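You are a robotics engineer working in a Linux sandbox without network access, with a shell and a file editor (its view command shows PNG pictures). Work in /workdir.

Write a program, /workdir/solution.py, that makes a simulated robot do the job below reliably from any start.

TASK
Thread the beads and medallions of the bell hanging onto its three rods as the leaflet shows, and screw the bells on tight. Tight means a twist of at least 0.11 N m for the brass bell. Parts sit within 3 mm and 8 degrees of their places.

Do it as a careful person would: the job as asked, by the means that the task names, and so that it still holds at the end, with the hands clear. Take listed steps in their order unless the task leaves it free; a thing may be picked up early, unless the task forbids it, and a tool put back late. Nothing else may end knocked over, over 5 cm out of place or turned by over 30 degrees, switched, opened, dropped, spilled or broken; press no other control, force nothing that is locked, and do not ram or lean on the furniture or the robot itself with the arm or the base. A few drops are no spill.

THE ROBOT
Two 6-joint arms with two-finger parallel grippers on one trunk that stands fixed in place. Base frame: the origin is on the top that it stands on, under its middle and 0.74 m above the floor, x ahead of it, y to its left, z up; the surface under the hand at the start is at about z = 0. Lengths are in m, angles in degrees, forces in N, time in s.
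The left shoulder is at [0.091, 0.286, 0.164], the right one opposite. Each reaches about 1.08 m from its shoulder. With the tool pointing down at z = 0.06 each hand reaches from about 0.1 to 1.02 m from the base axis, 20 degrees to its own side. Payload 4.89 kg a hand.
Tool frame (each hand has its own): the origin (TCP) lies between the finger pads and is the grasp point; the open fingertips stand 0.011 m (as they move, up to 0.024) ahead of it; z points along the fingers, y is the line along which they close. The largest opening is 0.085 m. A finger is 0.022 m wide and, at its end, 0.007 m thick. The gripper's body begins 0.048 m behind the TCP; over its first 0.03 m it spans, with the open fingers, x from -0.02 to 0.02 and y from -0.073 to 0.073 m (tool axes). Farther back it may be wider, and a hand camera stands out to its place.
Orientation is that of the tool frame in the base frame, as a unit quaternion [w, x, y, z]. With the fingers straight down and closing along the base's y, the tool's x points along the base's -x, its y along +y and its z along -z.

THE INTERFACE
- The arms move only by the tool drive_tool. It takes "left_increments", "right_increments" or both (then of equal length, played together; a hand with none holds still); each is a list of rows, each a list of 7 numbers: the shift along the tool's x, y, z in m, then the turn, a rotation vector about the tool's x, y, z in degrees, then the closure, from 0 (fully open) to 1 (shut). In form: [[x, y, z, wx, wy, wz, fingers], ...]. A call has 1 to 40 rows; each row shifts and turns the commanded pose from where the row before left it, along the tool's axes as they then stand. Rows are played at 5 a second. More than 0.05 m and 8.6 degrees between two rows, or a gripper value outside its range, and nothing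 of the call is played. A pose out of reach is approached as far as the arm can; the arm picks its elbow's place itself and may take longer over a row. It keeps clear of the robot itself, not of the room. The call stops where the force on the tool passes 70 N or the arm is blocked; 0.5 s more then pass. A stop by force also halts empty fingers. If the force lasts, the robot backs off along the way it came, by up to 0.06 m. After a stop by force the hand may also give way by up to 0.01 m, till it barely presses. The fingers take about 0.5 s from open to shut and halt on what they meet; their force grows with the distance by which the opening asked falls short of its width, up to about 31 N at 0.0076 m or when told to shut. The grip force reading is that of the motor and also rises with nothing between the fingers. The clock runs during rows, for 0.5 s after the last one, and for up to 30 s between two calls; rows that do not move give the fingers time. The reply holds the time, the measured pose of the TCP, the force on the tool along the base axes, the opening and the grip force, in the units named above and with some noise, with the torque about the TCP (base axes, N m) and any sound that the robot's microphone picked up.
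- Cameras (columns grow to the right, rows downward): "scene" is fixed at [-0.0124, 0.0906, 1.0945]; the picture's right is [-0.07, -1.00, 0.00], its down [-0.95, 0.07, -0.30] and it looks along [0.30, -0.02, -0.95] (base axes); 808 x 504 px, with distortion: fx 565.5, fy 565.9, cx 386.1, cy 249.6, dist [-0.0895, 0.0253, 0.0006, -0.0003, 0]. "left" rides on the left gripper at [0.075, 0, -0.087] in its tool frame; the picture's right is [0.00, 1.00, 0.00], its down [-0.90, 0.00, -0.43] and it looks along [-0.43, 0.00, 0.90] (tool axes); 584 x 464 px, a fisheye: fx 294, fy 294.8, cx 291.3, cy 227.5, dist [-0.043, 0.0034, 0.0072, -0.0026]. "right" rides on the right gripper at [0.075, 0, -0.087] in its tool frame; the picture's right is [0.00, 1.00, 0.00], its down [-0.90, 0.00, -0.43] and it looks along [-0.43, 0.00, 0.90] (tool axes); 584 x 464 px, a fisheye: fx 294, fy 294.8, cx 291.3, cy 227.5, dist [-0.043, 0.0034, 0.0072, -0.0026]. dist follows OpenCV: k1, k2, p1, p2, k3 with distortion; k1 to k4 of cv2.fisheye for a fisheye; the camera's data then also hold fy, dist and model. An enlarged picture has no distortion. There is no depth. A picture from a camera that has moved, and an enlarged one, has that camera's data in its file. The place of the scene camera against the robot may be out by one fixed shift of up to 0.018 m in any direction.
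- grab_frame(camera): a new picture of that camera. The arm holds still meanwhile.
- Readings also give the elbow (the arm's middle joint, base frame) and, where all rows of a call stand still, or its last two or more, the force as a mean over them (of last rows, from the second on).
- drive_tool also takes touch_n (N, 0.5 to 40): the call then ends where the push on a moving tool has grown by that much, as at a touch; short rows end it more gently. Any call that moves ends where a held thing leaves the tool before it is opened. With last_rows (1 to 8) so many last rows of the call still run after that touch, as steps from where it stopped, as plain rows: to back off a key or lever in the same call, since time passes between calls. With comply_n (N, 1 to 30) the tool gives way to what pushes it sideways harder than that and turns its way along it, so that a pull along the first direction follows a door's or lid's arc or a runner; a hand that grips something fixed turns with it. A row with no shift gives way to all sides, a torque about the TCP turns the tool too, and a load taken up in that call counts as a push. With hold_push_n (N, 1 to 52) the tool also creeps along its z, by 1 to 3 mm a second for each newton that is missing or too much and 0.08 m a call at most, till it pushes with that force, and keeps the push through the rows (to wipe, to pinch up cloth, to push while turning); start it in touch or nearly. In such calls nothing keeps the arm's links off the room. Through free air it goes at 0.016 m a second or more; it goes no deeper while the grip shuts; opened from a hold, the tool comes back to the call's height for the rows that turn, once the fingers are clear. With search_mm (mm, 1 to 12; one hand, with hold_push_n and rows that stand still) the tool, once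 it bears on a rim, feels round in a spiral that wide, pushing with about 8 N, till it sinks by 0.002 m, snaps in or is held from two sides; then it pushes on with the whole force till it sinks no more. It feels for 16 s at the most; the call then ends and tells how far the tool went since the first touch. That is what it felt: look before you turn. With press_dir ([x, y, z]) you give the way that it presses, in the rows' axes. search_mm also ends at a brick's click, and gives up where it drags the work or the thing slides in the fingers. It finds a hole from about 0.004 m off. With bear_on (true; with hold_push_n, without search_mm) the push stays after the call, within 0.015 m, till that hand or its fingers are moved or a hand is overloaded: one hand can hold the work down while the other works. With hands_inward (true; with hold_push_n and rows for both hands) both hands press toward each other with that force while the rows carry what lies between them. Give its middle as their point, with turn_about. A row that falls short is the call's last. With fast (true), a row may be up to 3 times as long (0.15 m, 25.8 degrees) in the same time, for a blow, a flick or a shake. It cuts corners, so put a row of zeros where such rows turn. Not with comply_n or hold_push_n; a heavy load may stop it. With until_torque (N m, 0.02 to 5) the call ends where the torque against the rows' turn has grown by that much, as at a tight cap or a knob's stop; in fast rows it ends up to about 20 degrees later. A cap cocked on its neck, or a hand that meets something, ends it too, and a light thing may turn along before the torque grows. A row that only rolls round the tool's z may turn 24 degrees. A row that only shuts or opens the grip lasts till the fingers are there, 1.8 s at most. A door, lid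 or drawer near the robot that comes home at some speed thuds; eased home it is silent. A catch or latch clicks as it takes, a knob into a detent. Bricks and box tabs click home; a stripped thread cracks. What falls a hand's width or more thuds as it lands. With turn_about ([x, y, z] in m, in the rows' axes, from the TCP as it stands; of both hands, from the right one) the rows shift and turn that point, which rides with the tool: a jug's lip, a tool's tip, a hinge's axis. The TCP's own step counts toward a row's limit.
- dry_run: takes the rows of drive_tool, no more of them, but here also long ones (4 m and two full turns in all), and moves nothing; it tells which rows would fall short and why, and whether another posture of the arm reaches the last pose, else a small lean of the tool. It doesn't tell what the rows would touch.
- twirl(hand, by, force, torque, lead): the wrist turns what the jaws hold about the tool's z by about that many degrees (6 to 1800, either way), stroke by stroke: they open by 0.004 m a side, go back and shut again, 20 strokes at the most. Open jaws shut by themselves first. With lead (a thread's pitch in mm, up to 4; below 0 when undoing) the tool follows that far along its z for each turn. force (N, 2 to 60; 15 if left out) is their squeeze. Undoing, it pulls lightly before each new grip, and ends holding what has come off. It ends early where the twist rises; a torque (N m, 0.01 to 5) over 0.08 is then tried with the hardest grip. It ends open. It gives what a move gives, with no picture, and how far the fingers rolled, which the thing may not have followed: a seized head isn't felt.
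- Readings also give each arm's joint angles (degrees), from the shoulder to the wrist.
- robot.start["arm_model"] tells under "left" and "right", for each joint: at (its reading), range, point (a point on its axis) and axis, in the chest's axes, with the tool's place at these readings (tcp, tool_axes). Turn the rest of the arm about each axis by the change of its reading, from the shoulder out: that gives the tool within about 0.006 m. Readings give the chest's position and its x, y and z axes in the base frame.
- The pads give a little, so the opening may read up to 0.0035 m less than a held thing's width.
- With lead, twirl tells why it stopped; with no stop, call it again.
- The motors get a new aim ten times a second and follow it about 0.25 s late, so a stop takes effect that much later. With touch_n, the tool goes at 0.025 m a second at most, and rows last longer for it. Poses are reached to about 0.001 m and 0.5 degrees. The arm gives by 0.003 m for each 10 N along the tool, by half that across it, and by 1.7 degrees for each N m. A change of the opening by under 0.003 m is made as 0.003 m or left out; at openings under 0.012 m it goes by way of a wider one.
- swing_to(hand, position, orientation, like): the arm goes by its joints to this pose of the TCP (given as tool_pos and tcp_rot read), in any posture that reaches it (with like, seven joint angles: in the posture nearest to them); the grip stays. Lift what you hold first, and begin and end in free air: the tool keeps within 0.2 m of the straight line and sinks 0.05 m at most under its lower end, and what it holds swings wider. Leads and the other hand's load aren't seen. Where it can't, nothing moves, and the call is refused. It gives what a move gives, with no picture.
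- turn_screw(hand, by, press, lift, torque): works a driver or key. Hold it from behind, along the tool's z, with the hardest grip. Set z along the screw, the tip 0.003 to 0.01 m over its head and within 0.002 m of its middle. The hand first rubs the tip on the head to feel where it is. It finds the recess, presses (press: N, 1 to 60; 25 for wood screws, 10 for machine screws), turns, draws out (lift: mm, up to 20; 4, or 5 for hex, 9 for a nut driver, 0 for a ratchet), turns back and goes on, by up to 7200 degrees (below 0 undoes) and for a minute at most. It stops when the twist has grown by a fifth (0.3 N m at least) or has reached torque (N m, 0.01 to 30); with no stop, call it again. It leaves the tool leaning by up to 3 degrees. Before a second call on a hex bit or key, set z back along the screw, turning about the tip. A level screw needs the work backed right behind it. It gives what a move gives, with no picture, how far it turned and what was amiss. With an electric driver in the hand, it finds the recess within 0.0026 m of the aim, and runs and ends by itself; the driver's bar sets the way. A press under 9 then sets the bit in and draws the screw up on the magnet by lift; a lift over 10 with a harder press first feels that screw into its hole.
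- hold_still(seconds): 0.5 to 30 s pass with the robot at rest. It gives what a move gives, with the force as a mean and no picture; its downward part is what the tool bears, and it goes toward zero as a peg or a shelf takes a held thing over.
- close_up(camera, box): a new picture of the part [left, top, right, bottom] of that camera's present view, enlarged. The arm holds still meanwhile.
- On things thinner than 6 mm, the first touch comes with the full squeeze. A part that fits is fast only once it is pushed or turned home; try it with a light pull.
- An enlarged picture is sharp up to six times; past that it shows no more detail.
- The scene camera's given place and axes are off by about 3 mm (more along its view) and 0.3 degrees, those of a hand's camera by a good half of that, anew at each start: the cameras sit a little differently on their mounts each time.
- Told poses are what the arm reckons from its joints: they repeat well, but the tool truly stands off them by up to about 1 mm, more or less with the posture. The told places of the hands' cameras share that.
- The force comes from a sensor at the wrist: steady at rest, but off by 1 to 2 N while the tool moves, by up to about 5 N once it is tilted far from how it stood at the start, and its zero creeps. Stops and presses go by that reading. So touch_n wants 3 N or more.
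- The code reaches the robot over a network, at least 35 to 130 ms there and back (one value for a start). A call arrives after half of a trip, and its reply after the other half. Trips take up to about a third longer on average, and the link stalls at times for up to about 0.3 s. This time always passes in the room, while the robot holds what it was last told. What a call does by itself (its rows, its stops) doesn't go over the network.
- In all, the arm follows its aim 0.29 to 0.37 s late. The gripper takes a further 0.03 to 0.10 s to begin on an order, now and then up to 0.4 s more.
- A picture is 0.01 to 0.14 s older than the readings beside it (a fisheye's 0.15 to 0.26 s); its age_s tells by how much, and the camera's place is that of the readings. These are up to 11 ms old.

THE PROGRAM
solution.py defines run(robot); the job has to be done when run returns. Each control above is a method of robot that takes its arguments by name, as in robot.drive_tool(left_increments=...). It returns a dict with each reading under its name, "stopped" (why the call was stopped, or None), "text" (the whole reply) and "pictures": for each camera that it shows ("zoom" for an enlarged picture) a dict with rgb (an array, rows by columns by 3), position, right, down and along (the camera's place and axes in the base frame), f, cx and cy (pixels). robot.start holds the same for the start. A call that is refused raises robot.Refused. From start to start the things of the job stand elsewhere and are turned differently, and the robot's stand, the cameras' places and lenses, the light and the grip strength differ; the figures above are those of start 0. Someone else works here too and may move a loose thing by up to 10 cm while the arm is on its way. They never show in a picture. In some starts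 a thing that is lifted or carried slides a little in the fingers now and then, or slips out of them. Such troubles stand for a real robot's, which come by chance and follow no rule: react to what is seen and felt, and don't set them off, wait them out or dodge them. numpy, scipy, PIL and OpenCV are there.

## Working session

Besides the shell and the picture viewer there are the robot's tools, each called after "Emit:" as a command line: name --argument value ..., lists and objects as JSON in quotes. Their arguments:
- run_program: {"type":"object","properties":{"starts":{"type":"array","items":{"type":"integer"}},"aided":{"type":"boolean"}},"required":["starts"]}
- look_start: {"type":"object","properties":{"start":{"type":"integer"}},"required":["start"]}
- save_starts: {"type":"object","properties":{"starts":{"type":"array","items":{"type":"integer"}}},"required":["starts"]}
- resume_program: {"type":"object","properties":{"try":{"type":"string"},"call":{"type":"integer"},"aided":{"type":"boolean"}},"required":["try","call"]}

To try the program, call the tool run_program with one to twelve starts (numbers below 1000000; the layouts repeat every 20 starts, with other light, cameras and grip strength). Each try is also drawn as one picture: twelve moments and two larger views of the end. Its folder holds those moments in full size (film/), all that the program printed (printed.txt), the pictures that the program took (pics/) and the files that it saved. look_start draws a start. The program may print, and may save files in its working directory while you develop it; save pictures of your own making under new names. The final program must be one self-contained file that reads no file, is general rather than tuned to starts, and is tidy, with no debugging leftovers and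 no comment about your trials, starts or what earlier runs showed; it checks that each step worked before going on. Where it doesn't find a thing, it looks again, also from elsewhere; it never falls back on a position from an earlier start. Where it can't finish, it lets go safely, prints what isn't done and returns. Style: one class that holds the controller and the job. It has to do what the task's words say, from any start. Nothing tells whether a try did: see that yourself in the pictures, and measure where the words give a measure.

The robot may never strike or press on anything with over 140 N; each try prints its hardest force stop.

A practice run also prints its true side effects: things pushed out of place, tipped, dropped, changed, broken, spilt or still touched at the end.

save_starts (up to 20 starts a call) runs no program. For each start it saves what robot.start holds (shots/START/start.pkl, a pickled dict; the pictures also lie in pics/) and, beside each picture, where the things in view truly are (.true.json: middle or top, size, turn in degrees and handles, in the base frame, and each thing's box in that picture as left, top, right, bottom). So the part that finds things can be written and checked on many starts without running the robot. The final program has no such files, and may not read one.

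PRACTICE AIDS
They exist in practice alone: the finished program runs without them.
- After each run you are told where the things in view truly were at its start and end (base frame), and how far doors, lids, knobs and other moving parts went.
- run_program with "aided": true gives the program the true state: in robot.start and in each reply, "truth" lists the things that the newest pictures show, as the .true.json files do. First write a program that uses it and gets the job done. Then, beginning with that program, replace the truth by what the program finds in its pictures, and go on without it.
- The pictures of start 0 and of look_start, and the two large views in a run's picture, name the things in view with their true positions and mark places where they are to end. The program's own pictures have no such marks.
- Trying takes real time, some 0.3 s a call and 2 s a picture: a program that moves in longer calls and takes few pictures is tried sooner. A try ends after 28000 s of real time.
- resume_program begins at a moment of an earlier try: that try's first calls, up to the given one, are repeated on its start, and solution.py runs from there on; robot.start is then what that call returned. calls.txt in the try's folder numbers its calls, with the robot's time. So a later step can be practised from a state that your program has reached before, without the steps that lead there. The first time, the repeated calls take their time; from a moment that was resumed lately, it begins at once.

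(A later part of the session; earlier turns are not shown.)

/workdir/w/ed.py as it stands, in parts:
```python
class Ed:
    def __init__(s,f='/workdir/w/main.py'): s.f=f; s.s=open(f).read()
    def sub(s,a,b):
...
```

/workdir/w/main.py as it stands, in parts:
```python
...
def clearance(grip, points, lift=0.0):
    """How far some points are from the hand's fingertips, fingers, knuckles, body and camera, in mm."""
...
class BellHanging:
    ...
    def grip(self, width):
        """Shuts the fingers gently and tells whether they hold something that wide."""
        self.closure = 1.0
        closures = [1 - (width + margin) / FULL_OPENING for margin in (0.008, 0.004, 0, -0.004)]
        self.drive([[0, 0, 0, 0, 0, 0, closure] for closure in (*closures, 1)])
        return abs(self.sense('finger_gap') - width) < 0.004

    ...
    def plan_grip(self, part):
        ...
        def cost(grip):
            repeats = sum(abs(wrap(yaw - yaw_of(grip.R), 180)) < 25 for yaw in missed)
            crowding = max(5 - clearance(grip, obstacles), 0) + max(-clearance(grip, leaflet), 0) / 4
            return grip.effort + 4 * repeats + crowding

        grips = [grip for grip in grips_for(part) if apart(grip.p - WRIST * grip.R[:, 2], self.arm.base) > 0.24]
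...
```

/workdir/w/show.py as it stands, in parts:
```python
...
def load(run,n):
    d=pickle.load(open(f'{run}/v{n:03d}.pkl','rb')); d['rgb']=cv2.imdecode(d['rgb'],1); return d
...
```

View /workdir/w/a.png

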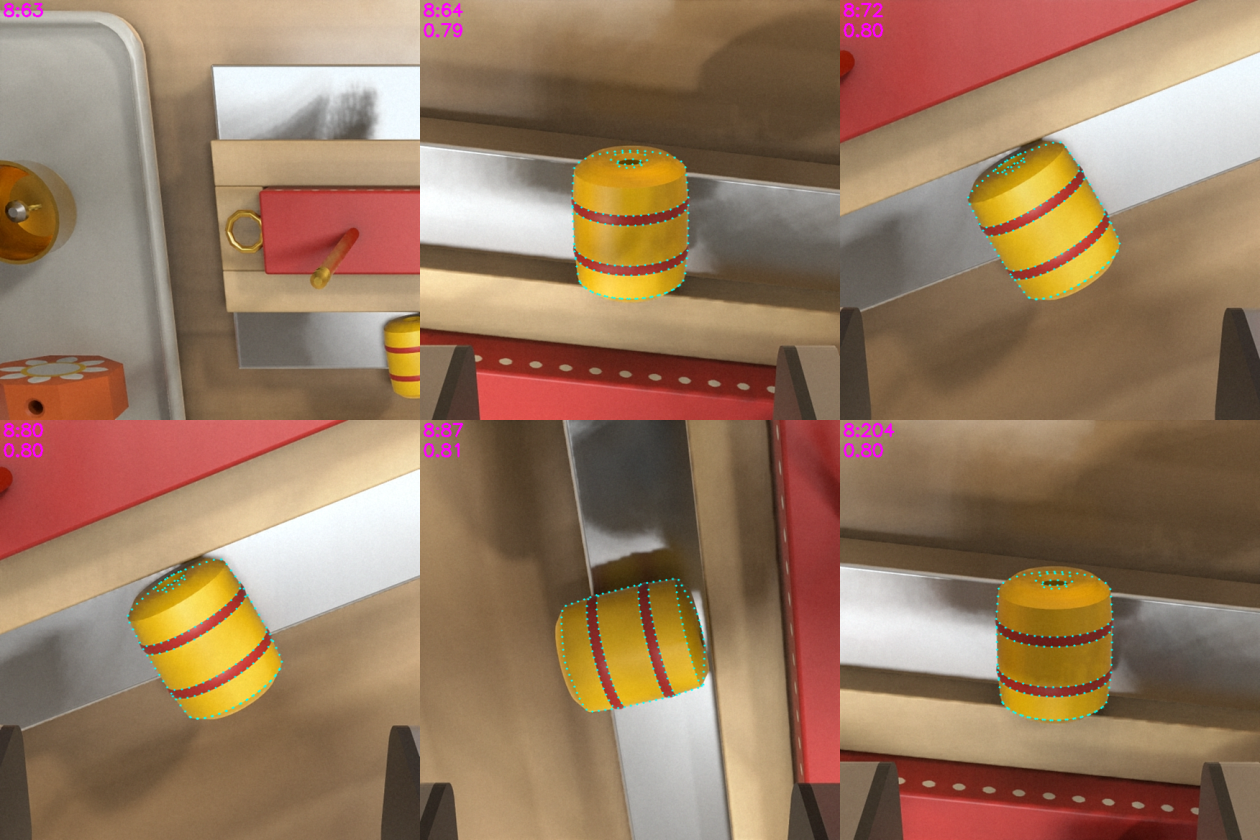

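```bash
cd /workdir; grep -n "touch_n': 8" runs/018_start8/log.txt | grep stopped | cut -c1-150; echo; awk '$1>=1304.6 && $1<=1313.6' runs/018_start8/log.txt | grep -v " fit \|share" | cut -c1-200;  awk '$1>=1065.5 && $1<=1072' runs/018_start8/log.txt | grep -v " fit \|share" | cut -c1-200; echo; grep -B4 "pick .*False" runs/018_start9/events.txt | cut -c1-200;  grep -n "touch_n': 8" runs/018_start9/log.txt | grep stopped | cut -c1-150;  grep -B4 "pick .*False" runs/018_start1/events.txt | cut -c1-200
```

```text
1202: 193.0 drive_tool r 8 {'touch_n': 8} [0.3404, -0.139, 0.0517] J6 -162.2 F [-0.4, 0.5, 1.6] T [-0.11, 0.06, 0.01] gap 0.0391 stopped in row 8 (rig
1392: 229.3 drive_tool r 8 {'touch_n': 8} [0.3392, -0.1396, 0.0517] J6 -162.1 F [-0.6, -0.2, 1.8] T [-0.02, 0.05, 0.01] gap 0.0391 stopped in row 8 (r
1608: 258.7 drive_tool r 8 {'touch_n': 8} [0.3425, -0.1408, 0.0472] J6 42.4 F [-0.2, 0.2, 1.0] T [-0.01, -0.04, 0.01] gap 0.046 stopped in row 8 (righ
1797: 288.9 drive_tool r 8 {'touch_n': 8} [0.3397, -0.14, 0.0517] J6 -162.5 F [-0.5, -0.5, 2.1] T [0.02, 0.04, 0.02] gap 0.0391 stopped in row 8 (righ
4144: 998.6 drive_tool r 7 {'touch_n': 8} [0.3409, -0.1392, 0.0522] J6 -161.3 F [-0.9, -0.5, 0.7] T [0.03, -0.02, 0.01] gap 0.0389 stopped in row 7 (r
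4334:1041.7 drive_tool r 8 {'touch_n': 8} [0.3392, -0.1391, 0.0518] J6 -161.1 F [-1.5, -0.4, 0.8] T [0.0, -0.1, 0.01] gap 0.0391 stopped in row 8 (rig
4531:1070.3 drive_tool r 8 {'touch_n': 8} [0.3451, -0.1425, 0.0466] J6 43.6 F [-0.6, -0.5, -0.8] T [0.08, -0.09, 0.01] gap 0.0465 stopped in row 8 (ri
4783:1105.7 drive_tool r 7 {'touch_n': 8} [0.3401, -0.139, 0.0519] J6 -161.3 F [-0.6, 0.2, 0.6] T [-0.09, 0.0, 0.0] gap 0.0389 stopped in row 7 (right
5275:1258.6 drive_tool r 7 {'touch_n': 8} [0.341, -0.1393, 0.052] J6 -161.4 F [-1.8, -0.2, 1.1] T [0.0, -0.16, 0.0] gap 0.0389 stopped in row 7 (right
5366:1285.9 drive_tool r 7 {'touch_n': 8} [0.3403, -0.1391, 0.052] J6 -161.3 F [-2.0, 0.4, 0.8] T [-0.1, -0.18, 0.0] gap 0.0391 stopped in row 7 (righ

1304.6 hold_still r 0 {'seconds': 0.5} [0.3426, -0.1407, 0.1115] J6 43.8 F [-0.7, 0.6, -1.0] T [-0.08, -0.07, 0.03] gap 0.046  
1304.6 close_up pic 207
1304.6 *** look_closely  -> <yellow bead [ 0.3369 -0.1391  0.0283] tilt88@-174 yaw-87.6 s0.79 c0.76> TRUE yellow barrel bead err [-0.1  0.9  0.3] tilt 92 pic207
1304.6 > plan_grip [<yellow bead [ 0.3369 -0.1391  0.0283] tilt88@-174 yaw-87.6 s0.79 c0.76>]
1304.6 dry_run False
1304.6 *** plan_grip  -> <grip [ 0.3448 -0.1425  0.0443] yaw-24 lean10 w0.0291 upFalse> 
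1307.1 drive_tool r 1 {} [0.3447, -0.1425, 0.0795] J6 43.0 F [-1.5, 0.3, -1.1] T [-0.03, -0.17, 0.02] gap 0.046  
1309.4 drive_tool r 8 {'touch_n': 8} [0.3451, -0.1423, 0.0467] J6 43.0 F [-1.7, 1.3, 4.2] T [-0.19, -0.01, 0.03] gap 0.0465  
1311.9 drive_tool r 5 {} [0.345, -0.1428, 0.0446] J6 42.9 F [-0.7, 0.4, -1.1] T [-0.02, -0.16, 0.0] gap 0.0223  
1313.6 drive_tool r 5 {} [0.3444, -0.1431, 0.2296] J6 42.8 F [-1.6, 0.8, -1.9] T [-0.09, -0.18, 0.01] gap 0.0223  
1313.6 *** pick  -> True 
1313.6 > set_down []
1065.5 hold_still r 0 {'seconds': 0.5} [0.3421, -0.1409, 0.1117] J6 43.6 F [-0.7, 0.0, -0.6] T [0.01, -0.07, 0.03] gap 0.0465  
1065.5 close_up pic 169
1065.5 *** look_closely  -> <yellow bead [ 0.3368 -0.1392  0.0279] tilt88@-174 yaw-86.8 s0.80 c0.76> TRUE yellow barrel bead err [-0.2  0.8 -0.1] tilt 92 pic169
1065.5 > plan_grip [<yellow bead [ 0.3368 -0.1392  0.0279] tilt88@-174 yaw-86.8 s0.80 c0.76>]
1065.5 dry_run False
1065.5 *** plan_grip  -> <grip [ 0.3447 -0.1426  0.0438] yaw-24 lean10 w0.0291 upFalse> 
1067.8 drive_tool r 1 {} [0.3452, -0.1428, 0.079] J6 43.5 F [-1.3, 0.0, -1.4] T [0.0, -0.14, 0.01] gap 0.0465  
1070.3 drive_tool r 8 {'touch_n': 8} [0.3451, -0.1425, 0.0466] J6 43.6 F [-0.6, -0.5, -0.8] T [0.08, -0.09, 0.01] gap 0.0465 stopped in row 8 (right hand): the force on the tool changed by as much as 
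1072.0 drive_tool r 5 {} [0.3441, -0.1435, 0.2305] J6 43.5 F [-1.0, 0.0, -2.0] T [0.0, -0.09, -0.01] gap 0.0465  
1072.0 *** pick  -> False 

 547.0 find [bell,[ 0.2827 -0.276   0.2299]] -> <bell [ 0.2942 -0.2268  0.018 ] tilt104@91 yaw-0.5 s0.67 c0.79> TRUE brass bell err [ 0.2 -0.8  1. ] tilt 98
 547.0 plan_grip  -> <grip [ 0.2941 -0.2229  0.0341] yaw-269 lean0 w0.0313 upFalse> 
 556.4 look_closely  -> <bell [ 0.2942 -0.2265  0.0175] tilt100@91 yaw8.2 s0.69 c0.94> TRUE brass bell err [ 0.2 -0.5  0.5] tilt 98 pic96
 556.4 plan_grip  -> <grip [ 0.2941 -0.2226  0.0338] yaw-269 lean0 w0.0313 upFalse> 
 563.4 pick  -> False 
--
 571.2 find [bell,[ 0.2938 -0.2216  0.2304]] -> <bell [ 0.2946 -0.2263  0.016 ] tilt100@92 yaw8.0 s0.65 c0.82> TRUE brass bell err [ 0.6 -0.3 -1. ] tilt 98
 571.2 plan_grip  -> <grip [ 0.2945 -0.2223  0.0323] yaw-268 lean0 w0.0313 upFalse> 
 581.0 look_closely  -> <bell [ 0.294  -0.2265  0.0172] tilt100@91 yaw8.1 s0.69 c0.94> TRUE brass bell err [-0.  -0.5  0.2] tilt 98 pic101
 581.0 plan_grip  -> <grip [ 0.2939 -0.2226  0.0335] yaw-269 lean0 w0.0313 upFalse> 
 588.1 pick  -> False 
--
 595.9 find [bell,[ 0.294  -0.2222  0.23  ]] -> <bell [ 0.2935 -0.2242  0.0258] tilt88@92 yaw-179.0 s0.64 c0.84> TRUE brass bell err [-0.5  1.8  8.8] tilt 98
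 595.9 plan_grip  -> <grip [ 0.2935 -0.2242  0.043 ] yaw-268 lean0 w0.0313 upFalse> 
 605.3 look_closely  -> <bell [ 0.294  -0.2265  0.0175] tilt101@91 yaw7.5 s0.69 c0.94> TRUE brass bell err [-0.  -0.5  0.5] tilt 98 pic106
 605.3 plan_grip  -> <grip [ 0.2939 -0.2226  0.0337] yaw-269 lean0 w0.0313 upFalse> 
 612.4 pick  -> False 
--
 620.2 find [bell,[ 0.2931 -0.222   0.2304]] -> <bell [ 0.2936 -0.2243  0.0258] tilt88@92 yaw-179.1 s0.65 c0.84> TRUE brass bell err [-0.4  1.7  8.8] tilt 98
 620.2 plan_grip  -> <grip [ 0.2953 -0.2213  0.043 ] yaw62 lean0 w0.0370 upFalse> 
 628.9 look_closely  -> <bell [ 0.294  -0.2264  0.0173] tilt99@92 yaw2.1 s0.70 c0.88> TRUE brass bell err [ 0.  -0.4  0.3] tilt 98 pic111
 628.9 plan_grip  -> <grip [ 0.2957 -0.2233  0.0337] yaw62 lean0 w0.0369 upFalse> 
 635.8 pick  -> False 
1893: 561.6 drive_tool r 7 {'touch_n': 8} [0.2941, -0.2224, 0.0432] J6 -77.4 F [-0.3, -0.8, -1.0] T [0.08, -0.03, 0.01] gap 0.0484 stopped in row 7 (r
2024: 586.3 drive_tool r 8 {'touch_n': 8} [0.2942, -0.2229, 0.0435] J6 -77.4 F [0.1, -0.1, 0.1] T [0.01, 0.02, 0.01] gap 0.0484 stopped in row 8 (righ
2155: 610.6 drive_tool r 8 {'touch_n': 8} [0.2937, -0.2226, 0.0428] J6 -77.5 F [0.1, -0.2, -0.5] T [0.03, 0.01, 0.02] gap 0.0484 stopped in row 8 (rig
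2286: 634.1 drive_tool r 8 {'touch_n': 8} [0.2964, -0.2229, 0.0471] J6 -48.0 F [1.0, -0.1, 0.8] T [0.09, 0.05, -0.01] gap 0.0543 stopped in row 8 (rig
 707.2 set_down  -> None [0.4744 0.1838 0.0224] [<pink bead [0.4706 0.1695 0.0111] tilt10@164 yaw-16.5 s0.00 c0.00>]
 711.7 find [pink bead,[0.4737 0.1837 0.2301]] -> <pink bead [0.4706 0.1695 0.0111] tilt10@164 yaw-16.5 s0.00 c0.00> TRUE pink round bead err [2.6 0.5 0.1] tilt 100
 711.7 plan_grip  -> <grip [0.4706 0.1695 0.0281] yaw-2 lean0 w0.0220 upTrue> 
 720.6 look_closely  -> None  pic104
 720.6 pick  -> False 
```

```bash
cd /workdir; python3 - <<'E'
s=open('w/main.py').read()
old="""            crowding = max(5 - clearance(grip, obstacles), 0) + max(-clearance(grip, leaflet), 0) / 4
            return grip.effort + 4 * repeats + crowding
"""
new="""            crowding = max(5 + 3 * len(missed) - clearance(grip, obstacles), 0)
            return grip.effort + 4 * repeats + crowding + max(-clearance(grip, leaflet), 0) / 4
"""
assert old in s
open('w/main.py','w').write(s.replace(old,new))
import json,cv2,numpy as np,glob
tiles=[]
for n in range(20):
    best=None
    for cam in ('scene','right','left'):
        T=json.load(open(f'shots/{n}/pics/000_{cam}.true.json')); T=T if isinstance(T,list) else T['things']
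        for t in T:
            if 'leaflet' in t['name']:
                l,tp,r,b=t['box']; a=(r-l)*(b-tp)
                if best is None or a>best[0]: best=(a,cam,t['box'])
    if best is None: tiles.append(np.zeros((250,360,3),np.uint8)); continue
    im=cv2.imread(f'shots/{n}/pics/000_{best[1]}.png'); l,tp,r,b=best[2]
    c=im[max(tp,0):b,max(l,0):r]
    if best[1]!='scene': c=c[::-1,::-1]
    c=cv2.resize(c,(360,250),interpolation=cv2.INTER_CUBIC); cv2.putText(c,str(n),(2,20),0,0.7,(255,0,255),2); tiles.append(c)
cv2.imwrite('w/a.png',np.vstack([np.hstack(tiles[i:i+4]) for i in range(0,20,4)]))
E
```

```text
(no output)
```

View /workdir/w/a.png

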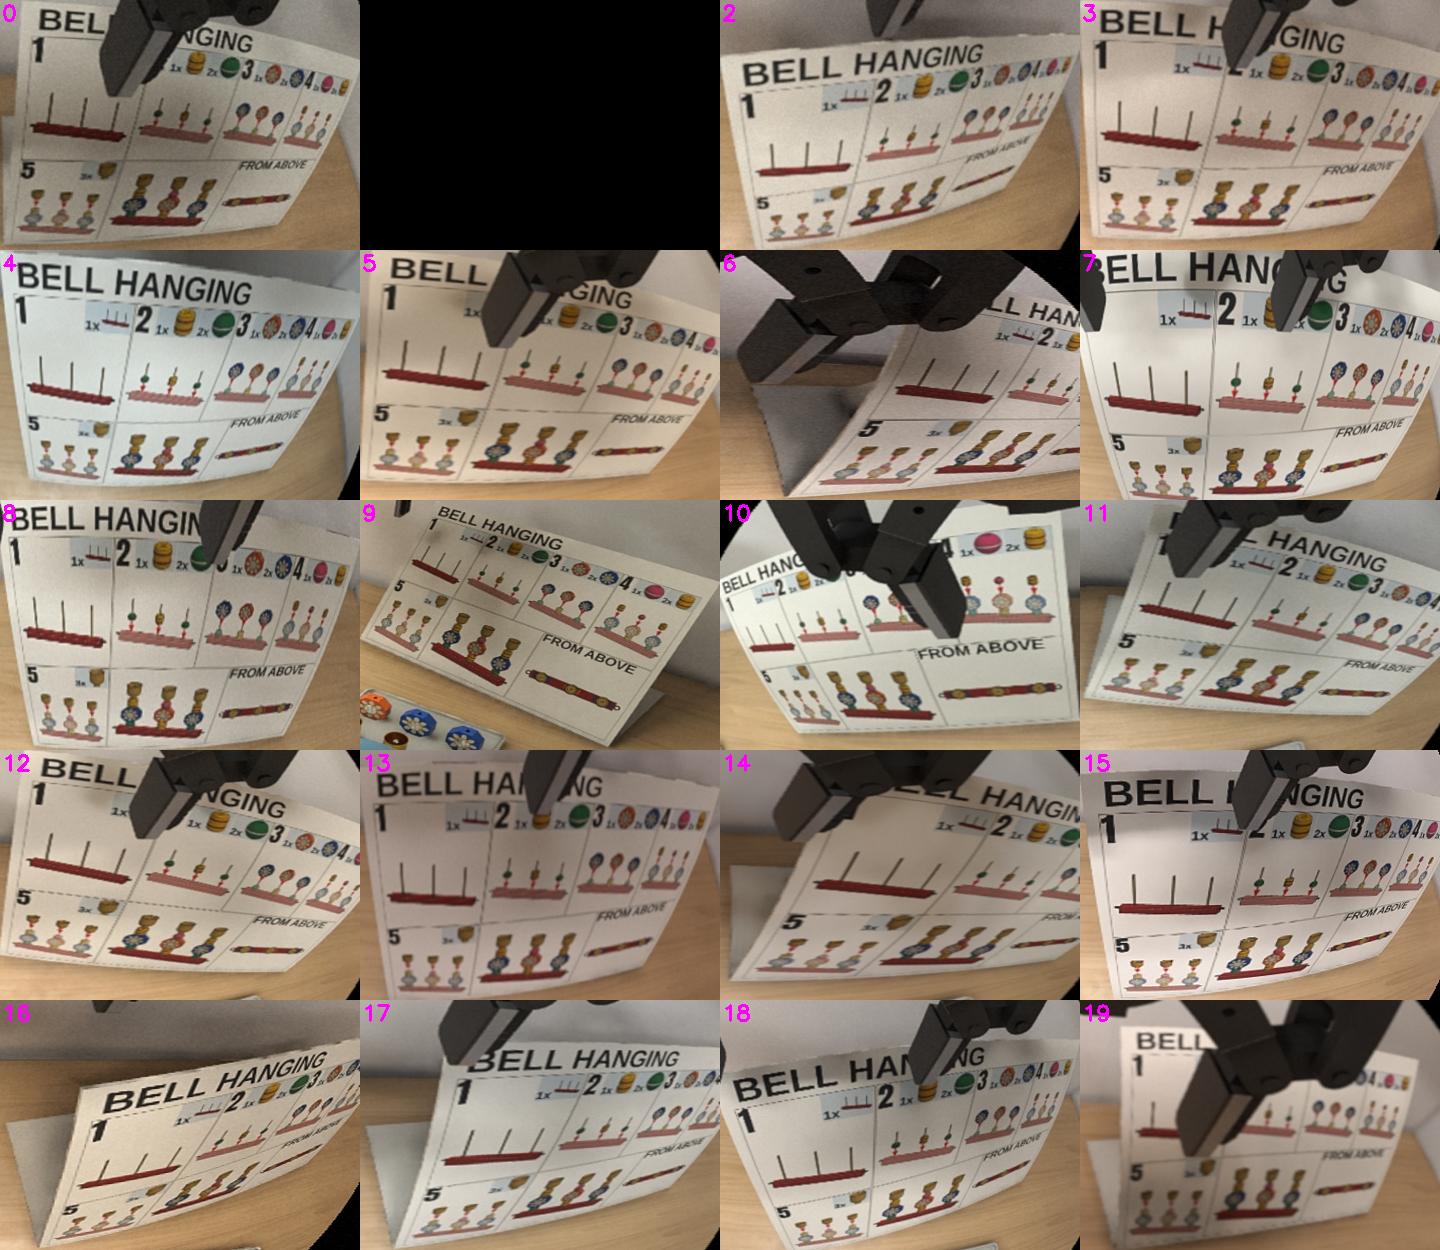

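```bash
cd /workdir; cat w/main.py w/dev.py > solution.py; python3 -c "import ast;ast.parse(open('solution.py').read())"
```

```text
(no output)
```

Emit:
run_program --starts '[32,33,34,35,36,37,38,39,40,41,42,43]'

```text
start 32: the program ran to its end; ended at 780 s after 538 calls; force stops 0; side effects: none; picture: runs/019_start32/film.png
truly, at the start (base frame, m): green round bead middle [0.279, 0.271, 0.015], turned -92.0 degrees; blue mirror medallion middle [0.348, -0.337, 0.027], turned -85.0 degrees; yellow barrel bead middle [0.341, 0.269, 0.018], turned -92.0 degrees; yellow barrel bead middle [0.277, 0.205, 0.018], turned -92.0 degrees; orange mirror medallion middle [0.343, -0.271, 0.027], turned -85.0 degrees; pink round bead middle [0.339, 0.203, 0.015], turned -92.0 degrees; green round bead middle [0.275, 0.139, 0.015], turned -92.0 degrees; blue mirror medallion middle [0.353, -0.403, 0.027], turned -85.0 degrees; yellow barrel bead middle [0.337, 0.137, 0.018], turned -92.0 degrees; brass bell middle [0.281, -0.276, 0.024], turned -85.0 degrees; brass bell middle [0.286, -0.342, 0.024], turned -85.0 degrees; brass bell middle [0.291, -0.408, 0.024], turned -85.0 degrees; bell hanging leaflet middle [0.58, -0.311, 0.133], turned -100.0 degrees; hanger bar middle [0.295, -0.08, 0.076], turned -90.0 degrees; bead bar holder middle [0.295, -0.08, 0.014], turned -90.0 degrees
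truly, at the end (base frame, m): green round bead middle [0.295, -0.16, 0.049], turned -88.0 degrees; blue mirror medallion middle [0.295, 0.0, 0.081], turned -90.0 degrees; yellow barrel bead middle [0.295, -0.16, 0.116], turned -88.0 degrees; yellow barrel bead middle [0.295, -0.001, 0.116], turned -93.0 degrees; orange mirror medallion middle [0.296, -0.08, 0.087], turned -92.0 degrees; pink round bead middle [0.296, -0.08, 0.119], turned -94.0 degrees; green round bead middle [0.295, 0.0, 0.049], turned -97.0 degrees; blue mirror medallion middle [0.296, -0.16, 0.081], turned -91.0 degrees; yellow barrel bead middle [0.296, -0.08, 0.052], turned -93.0 degrees; brass bell middle [0.295, 0.0, 0.147], turned -111.0 degrees; brass bell middle [0.295, -0.08, 0.147], turned -121.0 degrees; brass bell middle [0.295, -0.16, 0.147], turned -120.0 degrees

start 33: the program ran to its end; ended at 771 s after 538 calls; force stops 0; side effects: none; picture: runs/019_start33/film.png
truly, at the start (base frame, m): green round bead middle [0.269, 0.256, 0.015], turned -80.0 degrees; blue mirror medallion middle [0.34, -0.345, 0.027], turned -87.0 degrees; yellow barrel bead middle [0.33, 0.267, 0.018], turned -80.0 degrees; yellow barrel bead middle [0.281, 0.191, 0.018], turned -80.0 degrees; orange mirror medallion middle [0.337, -0.279, 0.027], turned -87.0 degrees; pink round bead middle [0.342, 0.202, 0.015], turned -80.0 degrees; green round bead middle [0.292, 0.126, 0.015], turned -80.0 degrees; blue mirror medallion middle [0.344, -0.411, 0.027], turned -87.0 degrees; yellow barrel bead middle [0.353, 0.137, 0.018], turned -80.0 degrees; brass bell middle [0.275, -0.282, 0.024], turned -87.0 degrees; brass bell middle [0.278, -0.348, 0.024], turned -87.0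 degrees; brass bell middle [0.282, -0.414, 0.024], turned -87.0 degrees; bell hanging leaflet middle [0.582, -0.315, 0.133], turned -88.0 degrees; hanger bar middle [0.295, -0.08, 0.076], turned -90.0 degrees; bead tray middle [0.311, 0.197, 0.007], turned -80.0 degrees; bead bar holder middle [0.295, -0.08, 0.014], turned -90.0 degrees
truly, at the end (base frame, m): green round bead middle [0.295, -0.16, 0.049], turned -104.0 degrees; blue mirror medallion middle [0.295, 0.0, 0.081], turned -91.0 degrees; yellow barrel bead middle [0.295, -0.16, 0.116], turned -97.0 degrees; yellow barrel bead middle [0.295, 0.0, 0.116], turned -79.0 degrees; orange mirror medallion middle [0.295, -0.08, 0.087], turned -90.0 degrees; pink round bead middle [0.296, -0.08, 0.119], turned -81.0 degrees; green round bead middle [0.295, 0.0, 0.049], turned -77.0 degrees; blue mirror medallion middle [0.295, -0.16, 0.081], turned -90.0 degrees; yellow barrel bead middle [0.296, -0.081, 0.052], turned -108.0 degrees; brass bell middle [0.295, 0.0, 0.147], turned -113.0 degrees; brass bell middle [0.295, -0.08, 0.147], turned -119.0 degrees; brass bell middle [0.295, -0.16, 0.147], turned -113.0 degrees

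start 34: the program ran to its end; ended at 781 s after 541 calls; force stops 0; side effects: none; picture: runs/019_start34/film.png
truly, at the start (base frame, m): green round bead middle [0.269, 0.256, 0.015], turned -79.0 degrees; blue mirror medallion middle [0.341, -0.343, 0.027], turned -87.0 degrees; yellow barrel bead middle [0.329, 0.268, 0.018], turned -79.0 degrees; yellow barrel bead middle [0.281, 0.191, 0.018], turned -79.0 degrees; orange mirror medallion middle [0.337, -0.277, 0.027], turned -87.0 degrees; pink round bead middle [0.342, 0.203, 0.015], turned -79.0 degrees; green round bead middle [0.293, 0.126, 0.015], turned -79.0 degrees; blue mirror medallion middle [0.345, -0.409, 0.027], turned -87.0 degrees; yellow barrel bead middle [0.354, 0.138, 0.018], turned -79.0 degrees; brass bell middle [0.275, -0.28, 0.024], turned -87.0 degrees; brass bell middle [0.279, -0.346, 0.024], turned -87.0 degrees; brass bell middle [0.283, -0.412, 0.024], turned -87.0 degrees; bell hanging leaflet middle [0.553, -0.41, 0.133], turned -94.0 degrees; bead tray middle [0.311, 0.197, 0.007], turned -79.0 degrees; hanger bar middle [0.295, -0.08, 0.076], turned -90.0 degrees
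truly, at the end (base frame, m): green round bead middle [0.294, -0.16, 0.049], turned -42.0 degrees; blue mirror medallion middle [0.296, 0.0, 0.081], turned -91.0 degrees; yellow barrel bead middle [0.295, -0.16, 0.116], turned -86.0 degrees; yellow barrel bead middle [0.296, -0.001, 0.116], turned -79.0 degrees; orange mirror medallion middle [0.295, -0.08, 0.087], turned -91.0 degrees; pink round bead middle [0.295, -0.08, 0.119], turned -78.0 degrees; green round bead middle [0.296, 0.0, 0.049], turned -65.0 degrees; blue mirror medallion middle [0.295, -0.16, 0.081], turned -91.0 degrees; yellow barrel bead middle [0.295, -0.081, 0.052], turned -98.0 degrees; brass bell middle [0.295, 0.0, 0.147], turned -118.0 degrees; brass bell middle [0.295, -0.08, 0.147], turned -122.0 degrees; brass bell middle [0.295, -0.16, 0.147], turned -119.0 degrees

start 35: the program ran to its end; ended at 754 s after 534 calls; force stops 0; side effects: none; picture: runs/019_start35/film.png
truly, at the start (base frame, m): green round bead middle [0.279, 0.256, 0.015], turned -90.0 degrees; blue mirror medallion middle [0.344, -0.362, 0.027], turned -94.0 degrees; yellow barrel bead middle [0.341, 0.256, 0.018], turned -90.0 degrees; yellow barrel bead middle [0.279, 0.19, 0.018], turned -90.0 degrees; orange mirror medallion middle [0.348, -0.296, 0.027], turned -94.0 degrees; pink round bead middle [0.341, 0.19, 0.015], turned -90.0 degrees; green round bead middle [0.279, 0.124, 0.015], turned -90.0 degrees; blue mirror medallion middle [0.34, -0.428, 0.027], turned -94.0 degrees; yellow barrel bead middle [0.341, 0.124, 0.018], turned -90.0 degrees; brass bell middle [0.286, -0.292, 0.024], turned -94.0 degrees; brass bell middle [0.282, -0.358, 0.024], turned -94.0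 degrees; brass bell middle [0.278, -0.424, 0.024], turned -94.0 degrees; bell hanging leaflet middle [0.545, -0.366, 0.133], turned -87.0 degrees; hanger bar middle [0.295, -0.08, 0.076], turned -90.0 degrees; bead bar holder middle [0.295, -0.08, 0.014], turned -90.0 degrees; bead tray middle [0.31, 0.19, 0.007], turned -90.0 degrees
truly, at the end (base frame, m): green round bead middle [0.295, -0.159, 0.049], turned -87.0 degrees; blue mirror medallion middle [0.295, 0.001, 0.081], turned -91.0 degrees; yellow barrel bead middle [0.295, -0.16, 0.116], turned -91.0 degrees; yellow barrel bead middle [0.295, 0.0, 0.116], turned -91.0 degrees; orange mirror medallion middle [0.295, -0.08, 0.087], turned -90.0 degrees; pink round bead middle [0.295, -0.08, 0.119], turned -91.0 degrees; green round bead middle [0.295, 0.0, 0.049], turned -99.0 degrees; blue mirror medallion middle [0.295, -0.16, 0.081], turned -90.0 degrees; yellow barrel bead middle [0.295, -0.081, 0.052], turned -84.0 degrees; brass bell middle [0.295, 0.0, 0.147], turned -124.0 degrees; brass bell middle [0.295, -0.08, 0.147], turned -120.0 degrees; brass bell middle [0.295, -0.16, 0.147], turned -123.0 degrees

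start 36: the program ran to its end; ended at 778 s after 543 calls; force stops 0; side effects: none; picture: runs/019_start36/film.png
truly, at the start (base frame, m): green round bead middle [0.229, 0.254, 0.015], turned -90.0 degrees; blue mirror medallion middle [0.284, -0.355, 0.027], turned -99.0 degrees; yellow barrel bead middle [0.291, 0.254, 0.018], turned -90.0 degrees; yellow barrel bead middle [0.23, 0.188, 0.018], turned -90.0 degrees; orange mirror medallion middle [0.294, -0.289, 0.027], turned -99.0 degrees; pink round bead middle [0.292, 0.188, 0.015], turned -90.0 degrees; green round bead middle [0.23, 0.122, 0.015], turned -90.0 degrees; blue mirror medallion middle [0.274, -0.42, 0.027], turned -99.0 degrees; yellow barrel bead middle [0.292, 0.122, 0.018], turned -90.0 degrees; brass bell middle [0.233, -0.28, 0.024], turned -99.0 degrees; brass bell middle [0.223, -0.345, 0.024], turned -99.0 degrees; brass bell middle [0.212, -0.41, 0.024], turned -99.0 degrees; bell hanging leaflet middle [0.519, -0.355, 0.133], turned -81.0 degrees; bead tray middle [0.261, 0.188, 0.007], turned -90.0 degrees; hanger bar middle [0.245, -0.08, 0.076], turned -90.0 degrees; bead bar holder middle [0.245, -0.08, 0.014], turned -90.0 degrees
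truly, at the end (base frame, m): green round bead middle [0.245, -0.16, 0.049], turned -89.0 degrees; blue mirror medallion middle [0.246, 0.001, 0.081], turned -91.0 degrees; yellow barrel bead middle [0.245, -0.16, 0.116], turned -88.0 degrees; yellow barrel bead middle [0.246, 0.0, 0.116], turned -91.0 degrees; orange mirror medallion middle [0.245, -0.08, 0.087], turned -91.0 degrees; pink round bead middle [0.245, -0.08, 0.119], turned -89.0 degrees; green round bead middle [0.245, 0.0, 0.049], turned -101.0 degrees; blue mirror medallion middle [0.245, -0.16, 0.081], turned -90.0 degrees; yellow barrel bead middle [0.246, -0.08, 0.052], turned -89.0 degrees; brass bell middle [0.245, 0.0, 0.147], turned -132.0 degrees; brass bell middle [0.245, -0.08, 0.147], turned -133.0 degrees; brass bell middle [0.245, -0.16, 0.147], turned -146.0 degrees

start 37: the program ran to its end; ended at 791 s after 534 calls; force stops 0; side effects: none; picture: runs/019_start37/film.png
truly, at the start (base frame, m): green round bead middle [0.271, 0.245, 0.015], turned -84.0 degrees; blue mirror medallion middle [0.333, -0.362, 0.027], turned -93.0 degrees; yellow barrel bead middle [0.333, 0.252, 0.018], turned -84.0 degrees; yellow barrel bead middle [0.278, 0.18, 0.018], turned -84.0 degrees; orange mirror medallion middle [0.337, -0.296, 0.027], turned -93.0 degrees; pink round bead middle [0.34, 0.186, 0.015], turned -84.0 degrees; green round bead middle [0.286, 0.114, 0.015], turned -84.0 degrees; blue mirror medallion middle [0.329, -0.428, 0.027], turned -93.0 degrees; yellow barrel bead middle [0.347, 0.121, 0.018], turned -84.0 degrees; brass bell middle [0.275, -0.292, 0.024], turned -93.0 degrees; brass bell middle [0.271, -0.358, 0.024], turned -93.0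 degrees; brass bell middle [0.267, -0.424, 0.024], turned -93.0 degrees; bell hanging leaflet middle [0.57, -0.403, 0.133], turned -84.0 degrees; hanger bar middle [0.295, -0.08, 0.076], turned -90.0 degrees; bead bar holder middle [0.295, -0.08, 0.014], turned -90.0 degrees; bead tray middle [0.309, 0.183, 0.007], turned -84.0 degrees
truly, at the end (base frame, m): green round bead middle [0.295, -0.159, 0.049], turned -75.0 degrees; blue mirror medallion middle [0.296, 0.001, 0.081], turned -91.0 degrees; yellow barrel bead middle [0.294, -0.16, 0.116], turned -84.0 degrees; yellow barrel bead middle [0.296, 0.0, 0.116], turned -83.0 degrees; orange mirror medallion middle [0.296, -0.08, 0.087], turned -91.0 degrees; pink round bead middle [0.296, -0.08, 0.119], turned -85.0 degrees; green round bead middle [0.296, 0.0, 0.049], turned -71.0 degrees; blue mirror medallion middle [0.294, -0.16, 0.081], turned -91.0 degrees; yellow barrel bead middle [0.295, -0.08, 0.052], turned -79.0 degrees; brass bell middle [0.295, 0.0, 0.147], turned -122.0 degrees; brass bell middle [0.295, -0.08, 0.147], turned -135.0 degrees; brass bell middle [0.295, -0.16, 0.147], turned -117.0 degrees

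start 38: the program ran to its end; ended at 827 s after 576 calls; force stops 0; side effects: none; picture: runs/019_start38/film.png
truly, at the start (base frame, m): green round bead middle [0.284, 0.249, 0.015], turned -91.0 degrees; blue mirror medallion middle [0.341, -0.35, 0.027], turned -90.0 degrees; yellow barrel bead middle [0.346, 0.248, 0.018], turned -91.0 degrees; yellow barrel bead middle [0.283, 0.183, 0.018], turned -91.0 degrees; orange mirror medallion middle [0.341, -0.284, 0.027], turned -90.0 degrees; pink round bead middle [0.345, 0.182, 0.015], turned -91.0 degrees; green round bead middle [0.282, 0.117, 0.015], turned -91.0 degrees; blue mirror medallion middle [0.341, -0.416, 0.027], turned -90.0 degrees; yellow barrel bead middle [0.344, 0.116, 0.018], turned -91.0 degrees; brass bell middle [0.279, -0.284, 0.024], turned -90.0 degrees; brass bell middle [0.279, -0.35, 0.024], turned -90.0 degrees; brass bell middle [0.279, -0.416, 0.024], turned -90.0 degrees; bell hanging leaflet middle [0.558, -0.309, 0.133], turned -77.0 degrees; bell tray middle [0.31, -0.35, 0.007], turned -90.0 degrees; bead tray middle [0.314, 0.183, 0.007], turned -91.0 degrees
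truly, at the end (base frame, m): green round bead middle [0.295, -0.161, 0.049], turned -92.0 degrees; blue mirror medallion middle [0.296, -0.001, 0.081], turned -91.0 degrees; yellow barrel bead middle [0.296, -0.16, 0.116], turned -94.0 degrees; yellow barrel bead middle [0.296, -0.001, 0.116], turned -93.0 degrees; orange mirror medallion middle [0.296, -0.08, 0.087], turned -90.0 degrees; pink round bead middle [0.296, -0.08, 0.119], turned -92.0 degrees; green round bead middle [0.295, -0.001, 0.049], turned -110.0 degrees; blue mirror medallion middle [0.296, -0.16, 0.081], turned -91.0 degrees; yellow barrel bead middle [0.296, -0.081, 0.052], turned -92.0 degrees; brass bell middle [0.295, 0.0, 0.147], turned -124.0 degrees; brass bell middle [0.295, -0.08, 0.147], turned -129.0 degrees; brass bell middle [0.295, -0.16, 0.147], turned 18.0 degrees

start 39: the program ran to its end; ended at 737 s after 537 calls; force stops 0; side effects: none; picture: runs/019_start39/film.png
truly, at the start (base frame, m): green round bead middle [0.263, 0.302, 0.015], turned -80.0 degrees; blue mirror medallion middle [0.344, -0.291, 0.027], turned -89.0 degrees; yellow barrel bead middle [0.324, 0.313, 0.018], turned -80.0 degrees; yellow barrel bead middle [0.274, 0.237, 0.018], turned -80.0 degrees; orange mirror medallion middle [0.342, -0.225, 0.027], turned -89.0 degrees; pink round bead middle [0.335, 0.248, 0.015], turned -80.0 degrees; green round bead middle [0.286, 0.172, 0.015], turned -80.0 degrees; blue mirror medallion middle [0.345, -0.357, 0.027], turned -89.0 degrees; yellow barrel bead middle [0.347, 0.183, 0.018], turned -80.0 degrees; brass bell middle [0.28, -0.226, 0.024], turned -89.0 degrees; brass bell middle [0.282, -0.292, 0.024], turned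 -89.0 degrees; brass bell middle [0.283, -0.358, 0.024], turned -89.0 degrees; bell hanging leaflet middle [0.575, -0.291, 0.133], turned -82.0 degrees; hanger bar middle [0.295, -0.03, 0.076], turned -90.0 degrees; bead bar holder middle [0.295, -0.03, 0.014], turned -90.0 degrees; bell tray middle [0.313, -0.291, 0.007], turned -89.0 degrees
truly, at the end (base frame, m): green round bead middle [0.295, -0.111, 0.049], turned -76.0 degrees; blue mirror medallion middle [0.296, 0.05, 0.081], turned -91.0 degrees; yellow barrel bead middle [0.295, -0.11, 0.116], turned -80.0 degrees; yellow barrel bead middle [0.296, 0.05, 0.116], turned -80.0 degrees; orange mirror medallion middle [0.295, -0.03, 0.087], turned -90.0 degrees; pink round bead middle [0.295, -0.03, 0.119], turned -79.0 degrees; green round bead middle [0.296, 0.05, 0.049], turned -103.0 degrees; blue mirror medallion middle [0.295, -0.11, 0.081], turned -90.0 degrees; yellow barrel bead middle [0.295, -0.03, 0.052], turned -103.0 degrees; brass bell middle [0.295, 0.05, 0.147], turned -110.0 degrees; brass bell middle [0.295, -0.03, 0.147], turned -127.0 degrees; brass bell middle [0.295, -0.11, 0.147], turned -115.0 degrees

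start 40: the program ran to its end; ended at 757 s after 538 calls; force stops 0; side effects: none; picture: runs/019_start40/film.png
truly, at the start (base frame, m): green round bead middle [0.285, 0.27, 0.015], turned -90.0 degrees; blue mirror medallion middle [0.341, -0.34, 0.027], turned -95.0 degrees; yellow barrel bead middle [0.347, 0.27, 0.018], turned -90.0 degrees; yellow barrel bead middle [0.285, 0.204, 0.018], turned -90.0 degrees; orange mirror medallion middle [0.346, -0.274, 0.027], turned -95.0 degrees; pink round bead middle [0.347, 0.204, 0.015], turned -90.0 degrees; green round bead middle [0.285, 0.138, 0.015], turned -90.0 degrees; blue mirror medallion middle [0.335, -0.405, 0.027], turned -95.0 degrees; yellow barrel bead middle [0.347, 0.138, 0.018], turned -90.0 degrees; brass bell middle [0.284, -0.269, 0.024], turned -95.0 degrees; brass bell middle [0.279, -0.335, 0.024], turned -95.0 degrees; brass bell middle [0.273, -0.4, 0.024], turned -95.0 degrees; bell hanging leaflet middle [0.55, -0.34, 0.133], turned -91.0 degrees; hanger bar middle [0.295, -0.08, 0.076], turned -90.0 degrees; bead bar holder middle [0.295, -0.08, 0.014], turned -90.0 degrees; bead tray middle [0.316, 0.204, 0.007], turned -90.0 degrees
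truly, at the end (base frame, m): green round bead middle [0.295, -0.159, 0.049], turned -101.0 degrees; blue mirror medallion middle [0.296, 0.0, 0.081], turned -91.0 degrees; yellow barrel bead middle [0.295, -0.159, 0.116], turned -93.0 degrees; yellow barrel bead middle [0.295, 0.0, 0.116], turned -90.0 degrees; orange mirror medallion middle [0.296, -0.08, 0.087], turned -90.0 degrees; pink round bead middle [0.296, -0.08, 0.119], turned -96.0 degrees; green round bead middle [0.296, 0.0, 0.049], turned -91.0 degrees; blue mirror medallion middle [0.295, -0.159, 0.081], turned -90.0 degrees; yellow barrel bead middle [0.296, -0.08, 0.052], turned -91.0 degrees; brass bell middle [0.295, 0.0, 0.147], turned -125.0 degrees; brass bell middle [0.295, -0.08, 0.147], turned -129.0 degrees; brass bell middle [0.295, -0.16, 0.147], turned -126.0 degrees

start 41: the program ran to its end; ended at 736 s after 545 calls; force stops 0; side effects: none; picture: runs/019_start41/film.png
truly, at the start (base frame, m): green round bead middle [0.268, 0.158, 0.015], turned -87.0 degrees; blue mirror medallion middle [0.334, -0.449, 0.027], turned -93.0 degrees; yellow barrel bead middle [0.33, 0.162, 0.018], turned -87.0 degrees; yellow barrel bead middle [0.271, 0.093, 0.018], turned -87.0 degrees; orange mirror medallion middle [0.337, -0.383, 0.027], turned -93.0 degrees; pink round bead middle [0.333, 0.096, 0.015], turned -87.0 degrees; green round bead middle [0.275, 0.027, 0.015], turned -87.0 degrees; blue mirror medallion middle [0.33, -0.515, 0.027], turned -93.0 degrees; yellow barrel bead middle [0.337, 0.03, 0.018], turned -87.0 degrees; brass bell middle [0.275, -0.38, 0.024], turned -93.0 degrees; brass bell middle [0.272, -0.446, 0.024], turned -93.0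 degrees; brass bell middle [0.269, -0.512, 0.024], turned -93.0 degrees; bead tray middle [0.302, 0.094, 0.007], turned -87.0 degrees
truly, at the end (base frame, m): green round bead middle [0.295, -0.261, 0.049], turned -66.0 degrees; blue mirror medallion middle [0.295, -0.1, 0.081], turned -91.0 degrees; yellow barrel bead middle [0.295, -0.26, 0.116], turned -71.0 degrees; yellow barrel bead middle [0.296, -0.1, 0.116], turned -73.0 degrees; orange mirror medallion middle [0.295, -0.18, 0.087], turned -90.0 degrees; pink round bead middle [0.295, -0.18, 0.119], turned -73.0 degrees; green round bead middle [0.296, -0.1, 0.049], turned -83.0 degrees; blue mirror medallion middle [0.295, -0.26, 0.081], turned -90.0 degrees; yellow barrel bead middle [0.295, -0.18, 0.052], turned -84.0 degrees; brass bell middle [0.295, -0.1, 0.147], turned -136.0 degrees; brass bell middle [0.295, -0.18, 0.147], turned -132.0 degrees; brass bell middle [0.295, -0.26, 0.147], turned -124.0 degrees

start 42: the program ran to its end; ended at 736 s after 537 calls; force stops 0; side effects: none; picture: runs/019_start42/film.png
truly, at the start (base frame, m): green round bead middle [0.235, 0.249, 0.015], turned -87.0 degrees; blue mirror medallion middle [0.294, -0.356, 0.027], turned -93.0 degrees; yellow barrel bead middle [0.296, 0.252, 0.018], turned -87.0 degrees; yellow barrel bead middle [0.238, 0.183, 0.018], turned -87.0 degrees; orange mirror medallion middle [0.297, -0.29, 0.027], turned -93.0 degrees; pink round bead middle [0.3, 0.186, 0.015], turned -87.0 degrees; green round bead middle [0.241, 0.117, 0.015], turned -87.0 degrees; blue mirror medallion middle [0.291, -0.422, 0.027], turned -93.0 degrees; yellow barrel bead middle [0.303, 0.12, 0.018], turned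 -87.0 degrees; brass bell middle [0.235, -0.287, 0.024], turned -93.0 degrees; brass bell middle [0.232, -0.353, 0.024], turned -93.0 degrees; brass bell middle [0.229, -0.419, 0.024], turned -93.0 degrees; bell hanging leaflet middle [0.535, -0.346, 0.133], turned -83.0 degrees; hanger bar middle [0.245, -0.08, 0.076], turned -90.0 degrees; bead bar holder middle [0.245, -0.08, 0.014], turned -90.0 degrees
truly, at the end (base frame, m): green round bead middle [0.245, -0.16, 0.049], turned -84.0 degrees; blue mirror medallion middle [0.245, 0.0, 0.081], turned -91.0 degrees; yellow barrel bead middle [0.244, -0.161, 0.116], turned -119.0 degrees; yellow barrel bead middle [0.245, 0.0, 0.116], turned -87.0 degrees; orange mirror medallion middle [0.245, -0.08, 0.087], turned -91.0 degrees; pink round bead middle [0.245, -0.081, 0.119], turned -87.0 degrees; green round bead middle [0.246, 0.0, 0.049], turned -84.0 degrees; blue mirror medallion middle [0.244, -0.161, 0.081], turned -91.0 degrees; yellow barrel bead middle [0.245, -0.08, 0.052], turned -83.0 degrees; brass bell middle [0.245, 0.0, 0.147], turned -127.0 degrees; brass bell middle [0.245, -0.08, 0.147], turned -131.0 degrees; brass bell middle [0.245, -0.16, 0.147], turned -139.0 degrees

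start 43: the program ran to its end; ended at 741 s after 551 calls; force stops 0; side effects: none; picture: runs/019_start43/film.png
truly, at the start (base frame, m): green round bead middle [0.234, 0.199, 0.015], turned -86.0 degrees; blue mirror medallion middle [0.291, -0.4, 0.027], turned -90.0 degrees; yellow barrel bead middle [0.295, 0.203, 0.018], turned -86.0 degrees; yellow barrel bead middle [0.238, 0.133, 0.018], turned -86.0 degrees; orange mirror medallion middle [0.291, -0.334, 0.027], turned -90.0 degrees; pink round bead middle [0.3, 0.137, 0.015], turned -86.0 degrees; green round bead middle [0.242, 0.067, 0.015], turned -86.0 degrees; blue mirror medallion middle [0.291, -0.466, 0.027], turned -90.0 degrees; yellow barrel bead middle [0.304, 0.071, 0.018], turned -86.0 degrees; brass bell middle [0.229, -0.334, 0.024], turned -90.0 degrees; brass bell middle [0.229, -0.4, 0.024], turned -90.0 degrees; brass bell middle [0.229, -0.466, 0.024], turned -90.0 degrees; bell hanging leaflet middle [0.515, -0.445, 0.133], turned -93.0 degrees; hanger bar middle [0.245, -0.13, 0.076], turned -90.0 degrees; bead bar holder middle [0.245, -0.13, 0.014], turned -90.0 degrees; bead tray middle [0.269, 0.135, 0.007], turned -86.0 degrees
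truly, at the end (base frame, m): green round bead middle [0.245, -0.211, 0.049], turned -107.0 degrees; blue mirror medallion middle [0.246, -0.05, 0.081], turned -91.0 degrees; yellow barrel bead middle [0.245, -0.211, 0.116], turned -112.0 degrees; yellow barrel bead middle [0.246, -0.051, 0.116], turned -86.0 degrees; orange mirror medallion middle [0.246, -0.13, 0.087], turned -91.0 degrees; pink round bead middle [0.246, -0.13, 0.119], turned -86.0 degrees; green round bead middle [0.245, -0.051, 0.049], turned -75.0 degrees; blue mirror medallion middle [0.245, -0.211, 0.081], turned -91.0 degrees; yellow barrel bead middle [0.246, -0.131, 0.052], turned -90.0 degrees; brass bell middle [0.245, -0.05, 0.147], turned -141.0 degrees; brass bell middle [0.245, -0.13, 0.147], turned -124.0 degrees; brass bell middle [0.245, -0.21, 0.147], turned -134.0 degrees
```

```bash
cd /workdir; for s in 32 33 34 35 36 37 38 39 40 41 42 43; do echo "== $s"; grep -E "False|HEARD|-> None  pic|set_down" runs/019_start$s/events.txt | cut -c1-170; done; python3 - <<'E'
import re
for s in range(32,44):
    L=open(f'/workdir/runs/019_start{s}/log.txt').read().split('\n'); out=[]; cur=None
    for l in L:
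        if '> tighten' in l: cur=[]
        elif '*** tighten' in l: out.append((max(cur)-cur[0], sorted(cur)[-2]-cur[0])); cur=None
        elif cur is not None:
            m=re.search(r' T \[(.*?)\]',l)
            if m: cur.append(float(m.group(1).split(',')[2]))
    F=max(max(abs(float(x)) for x in m.split(',')) for m in re.findall(r' F \[(.*?)\]','\n'.join(L)))
    print(s,[f'{a:.2f}/{b:.2f}' for a,b in out],'maxF',F)
E
cat runs/019_start38/printed.txt
```

```text
== 32
== 33
  65.9 is_solid  -> False  pic28
== 34
== 35
== 36
== 37
== 38
 545.9 tighten  -> False 
 633.9 HEARD ['stopped in row 5 (right hand): the held thing left the tool; the commanded pose is now the measured one']
 633.9 pick  -> False 
 639.7 plan_grip  -> <grip [ 0.2866 -0.4185  0.0459] yaw38 lean10 w0.0344 upFalse> 
 646.0 plan_grip  -> <grip [ 0.2847 -0.4238  0.0469] yaw-69 lean10 w0.0312 upFalse> 
 677.2 set_down  -> None [0.4724 0.1739 0.0396] [<bell [0.4715 0.1705 0.0193] tilt17@90 yaw-165.2 s0.00 c0.00>]
 687.3 plan_grip  -> <grip [0.4707 0.1752 0.0398] yaw-80 lean-6 w0.0313 upFalse> 
== 39
== 40
== 41
== 42
== 43
  76.0 is_solid  -> False  pic33
32 ['0.23/0.23', '0.24/0.22', '0.27/0.27'] maxF 6.3
33 ['0.26/0.22', '0.22/0.22', '0.25/0.25'] maxF 4.0
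34 ['0.27/0.26', '0.25/0.22', '0.27/0.26'] maxF 4.6
35 ['0.22/0.21', '0.24/0.22', '0.25/0.24'] maxF 5.2
36 ['0.26/0.25', '0.23/0.23', '0.21/0.21'] maxF 4.1
37 ['0.23/0.23', '0.24/0.24', '0.22/0.21'] maxF 3.3
38 ['0.27/0.27', '0.04/0.04', '0.24/0.24', '0.22/0.21'] maxF 3.4
39 ['0.24/0.22', '0.23/0.22', '0.21/0.21'] maxF 7.2
40 ['0.27/0.25', '0.23/0.23', '0.24/0.24'] maxF 4.0
41 ['0.27/0.27', '0.23/0.21', '0.28/0.21'] maxF 4.7
42 ['0.29/0.28', '0.22/0.22', '0.26/0.23'] maxF 6.1
43 ['0.27/0.26', '0.26/0.22', '0.26/0.25'] maxF 5.9
```

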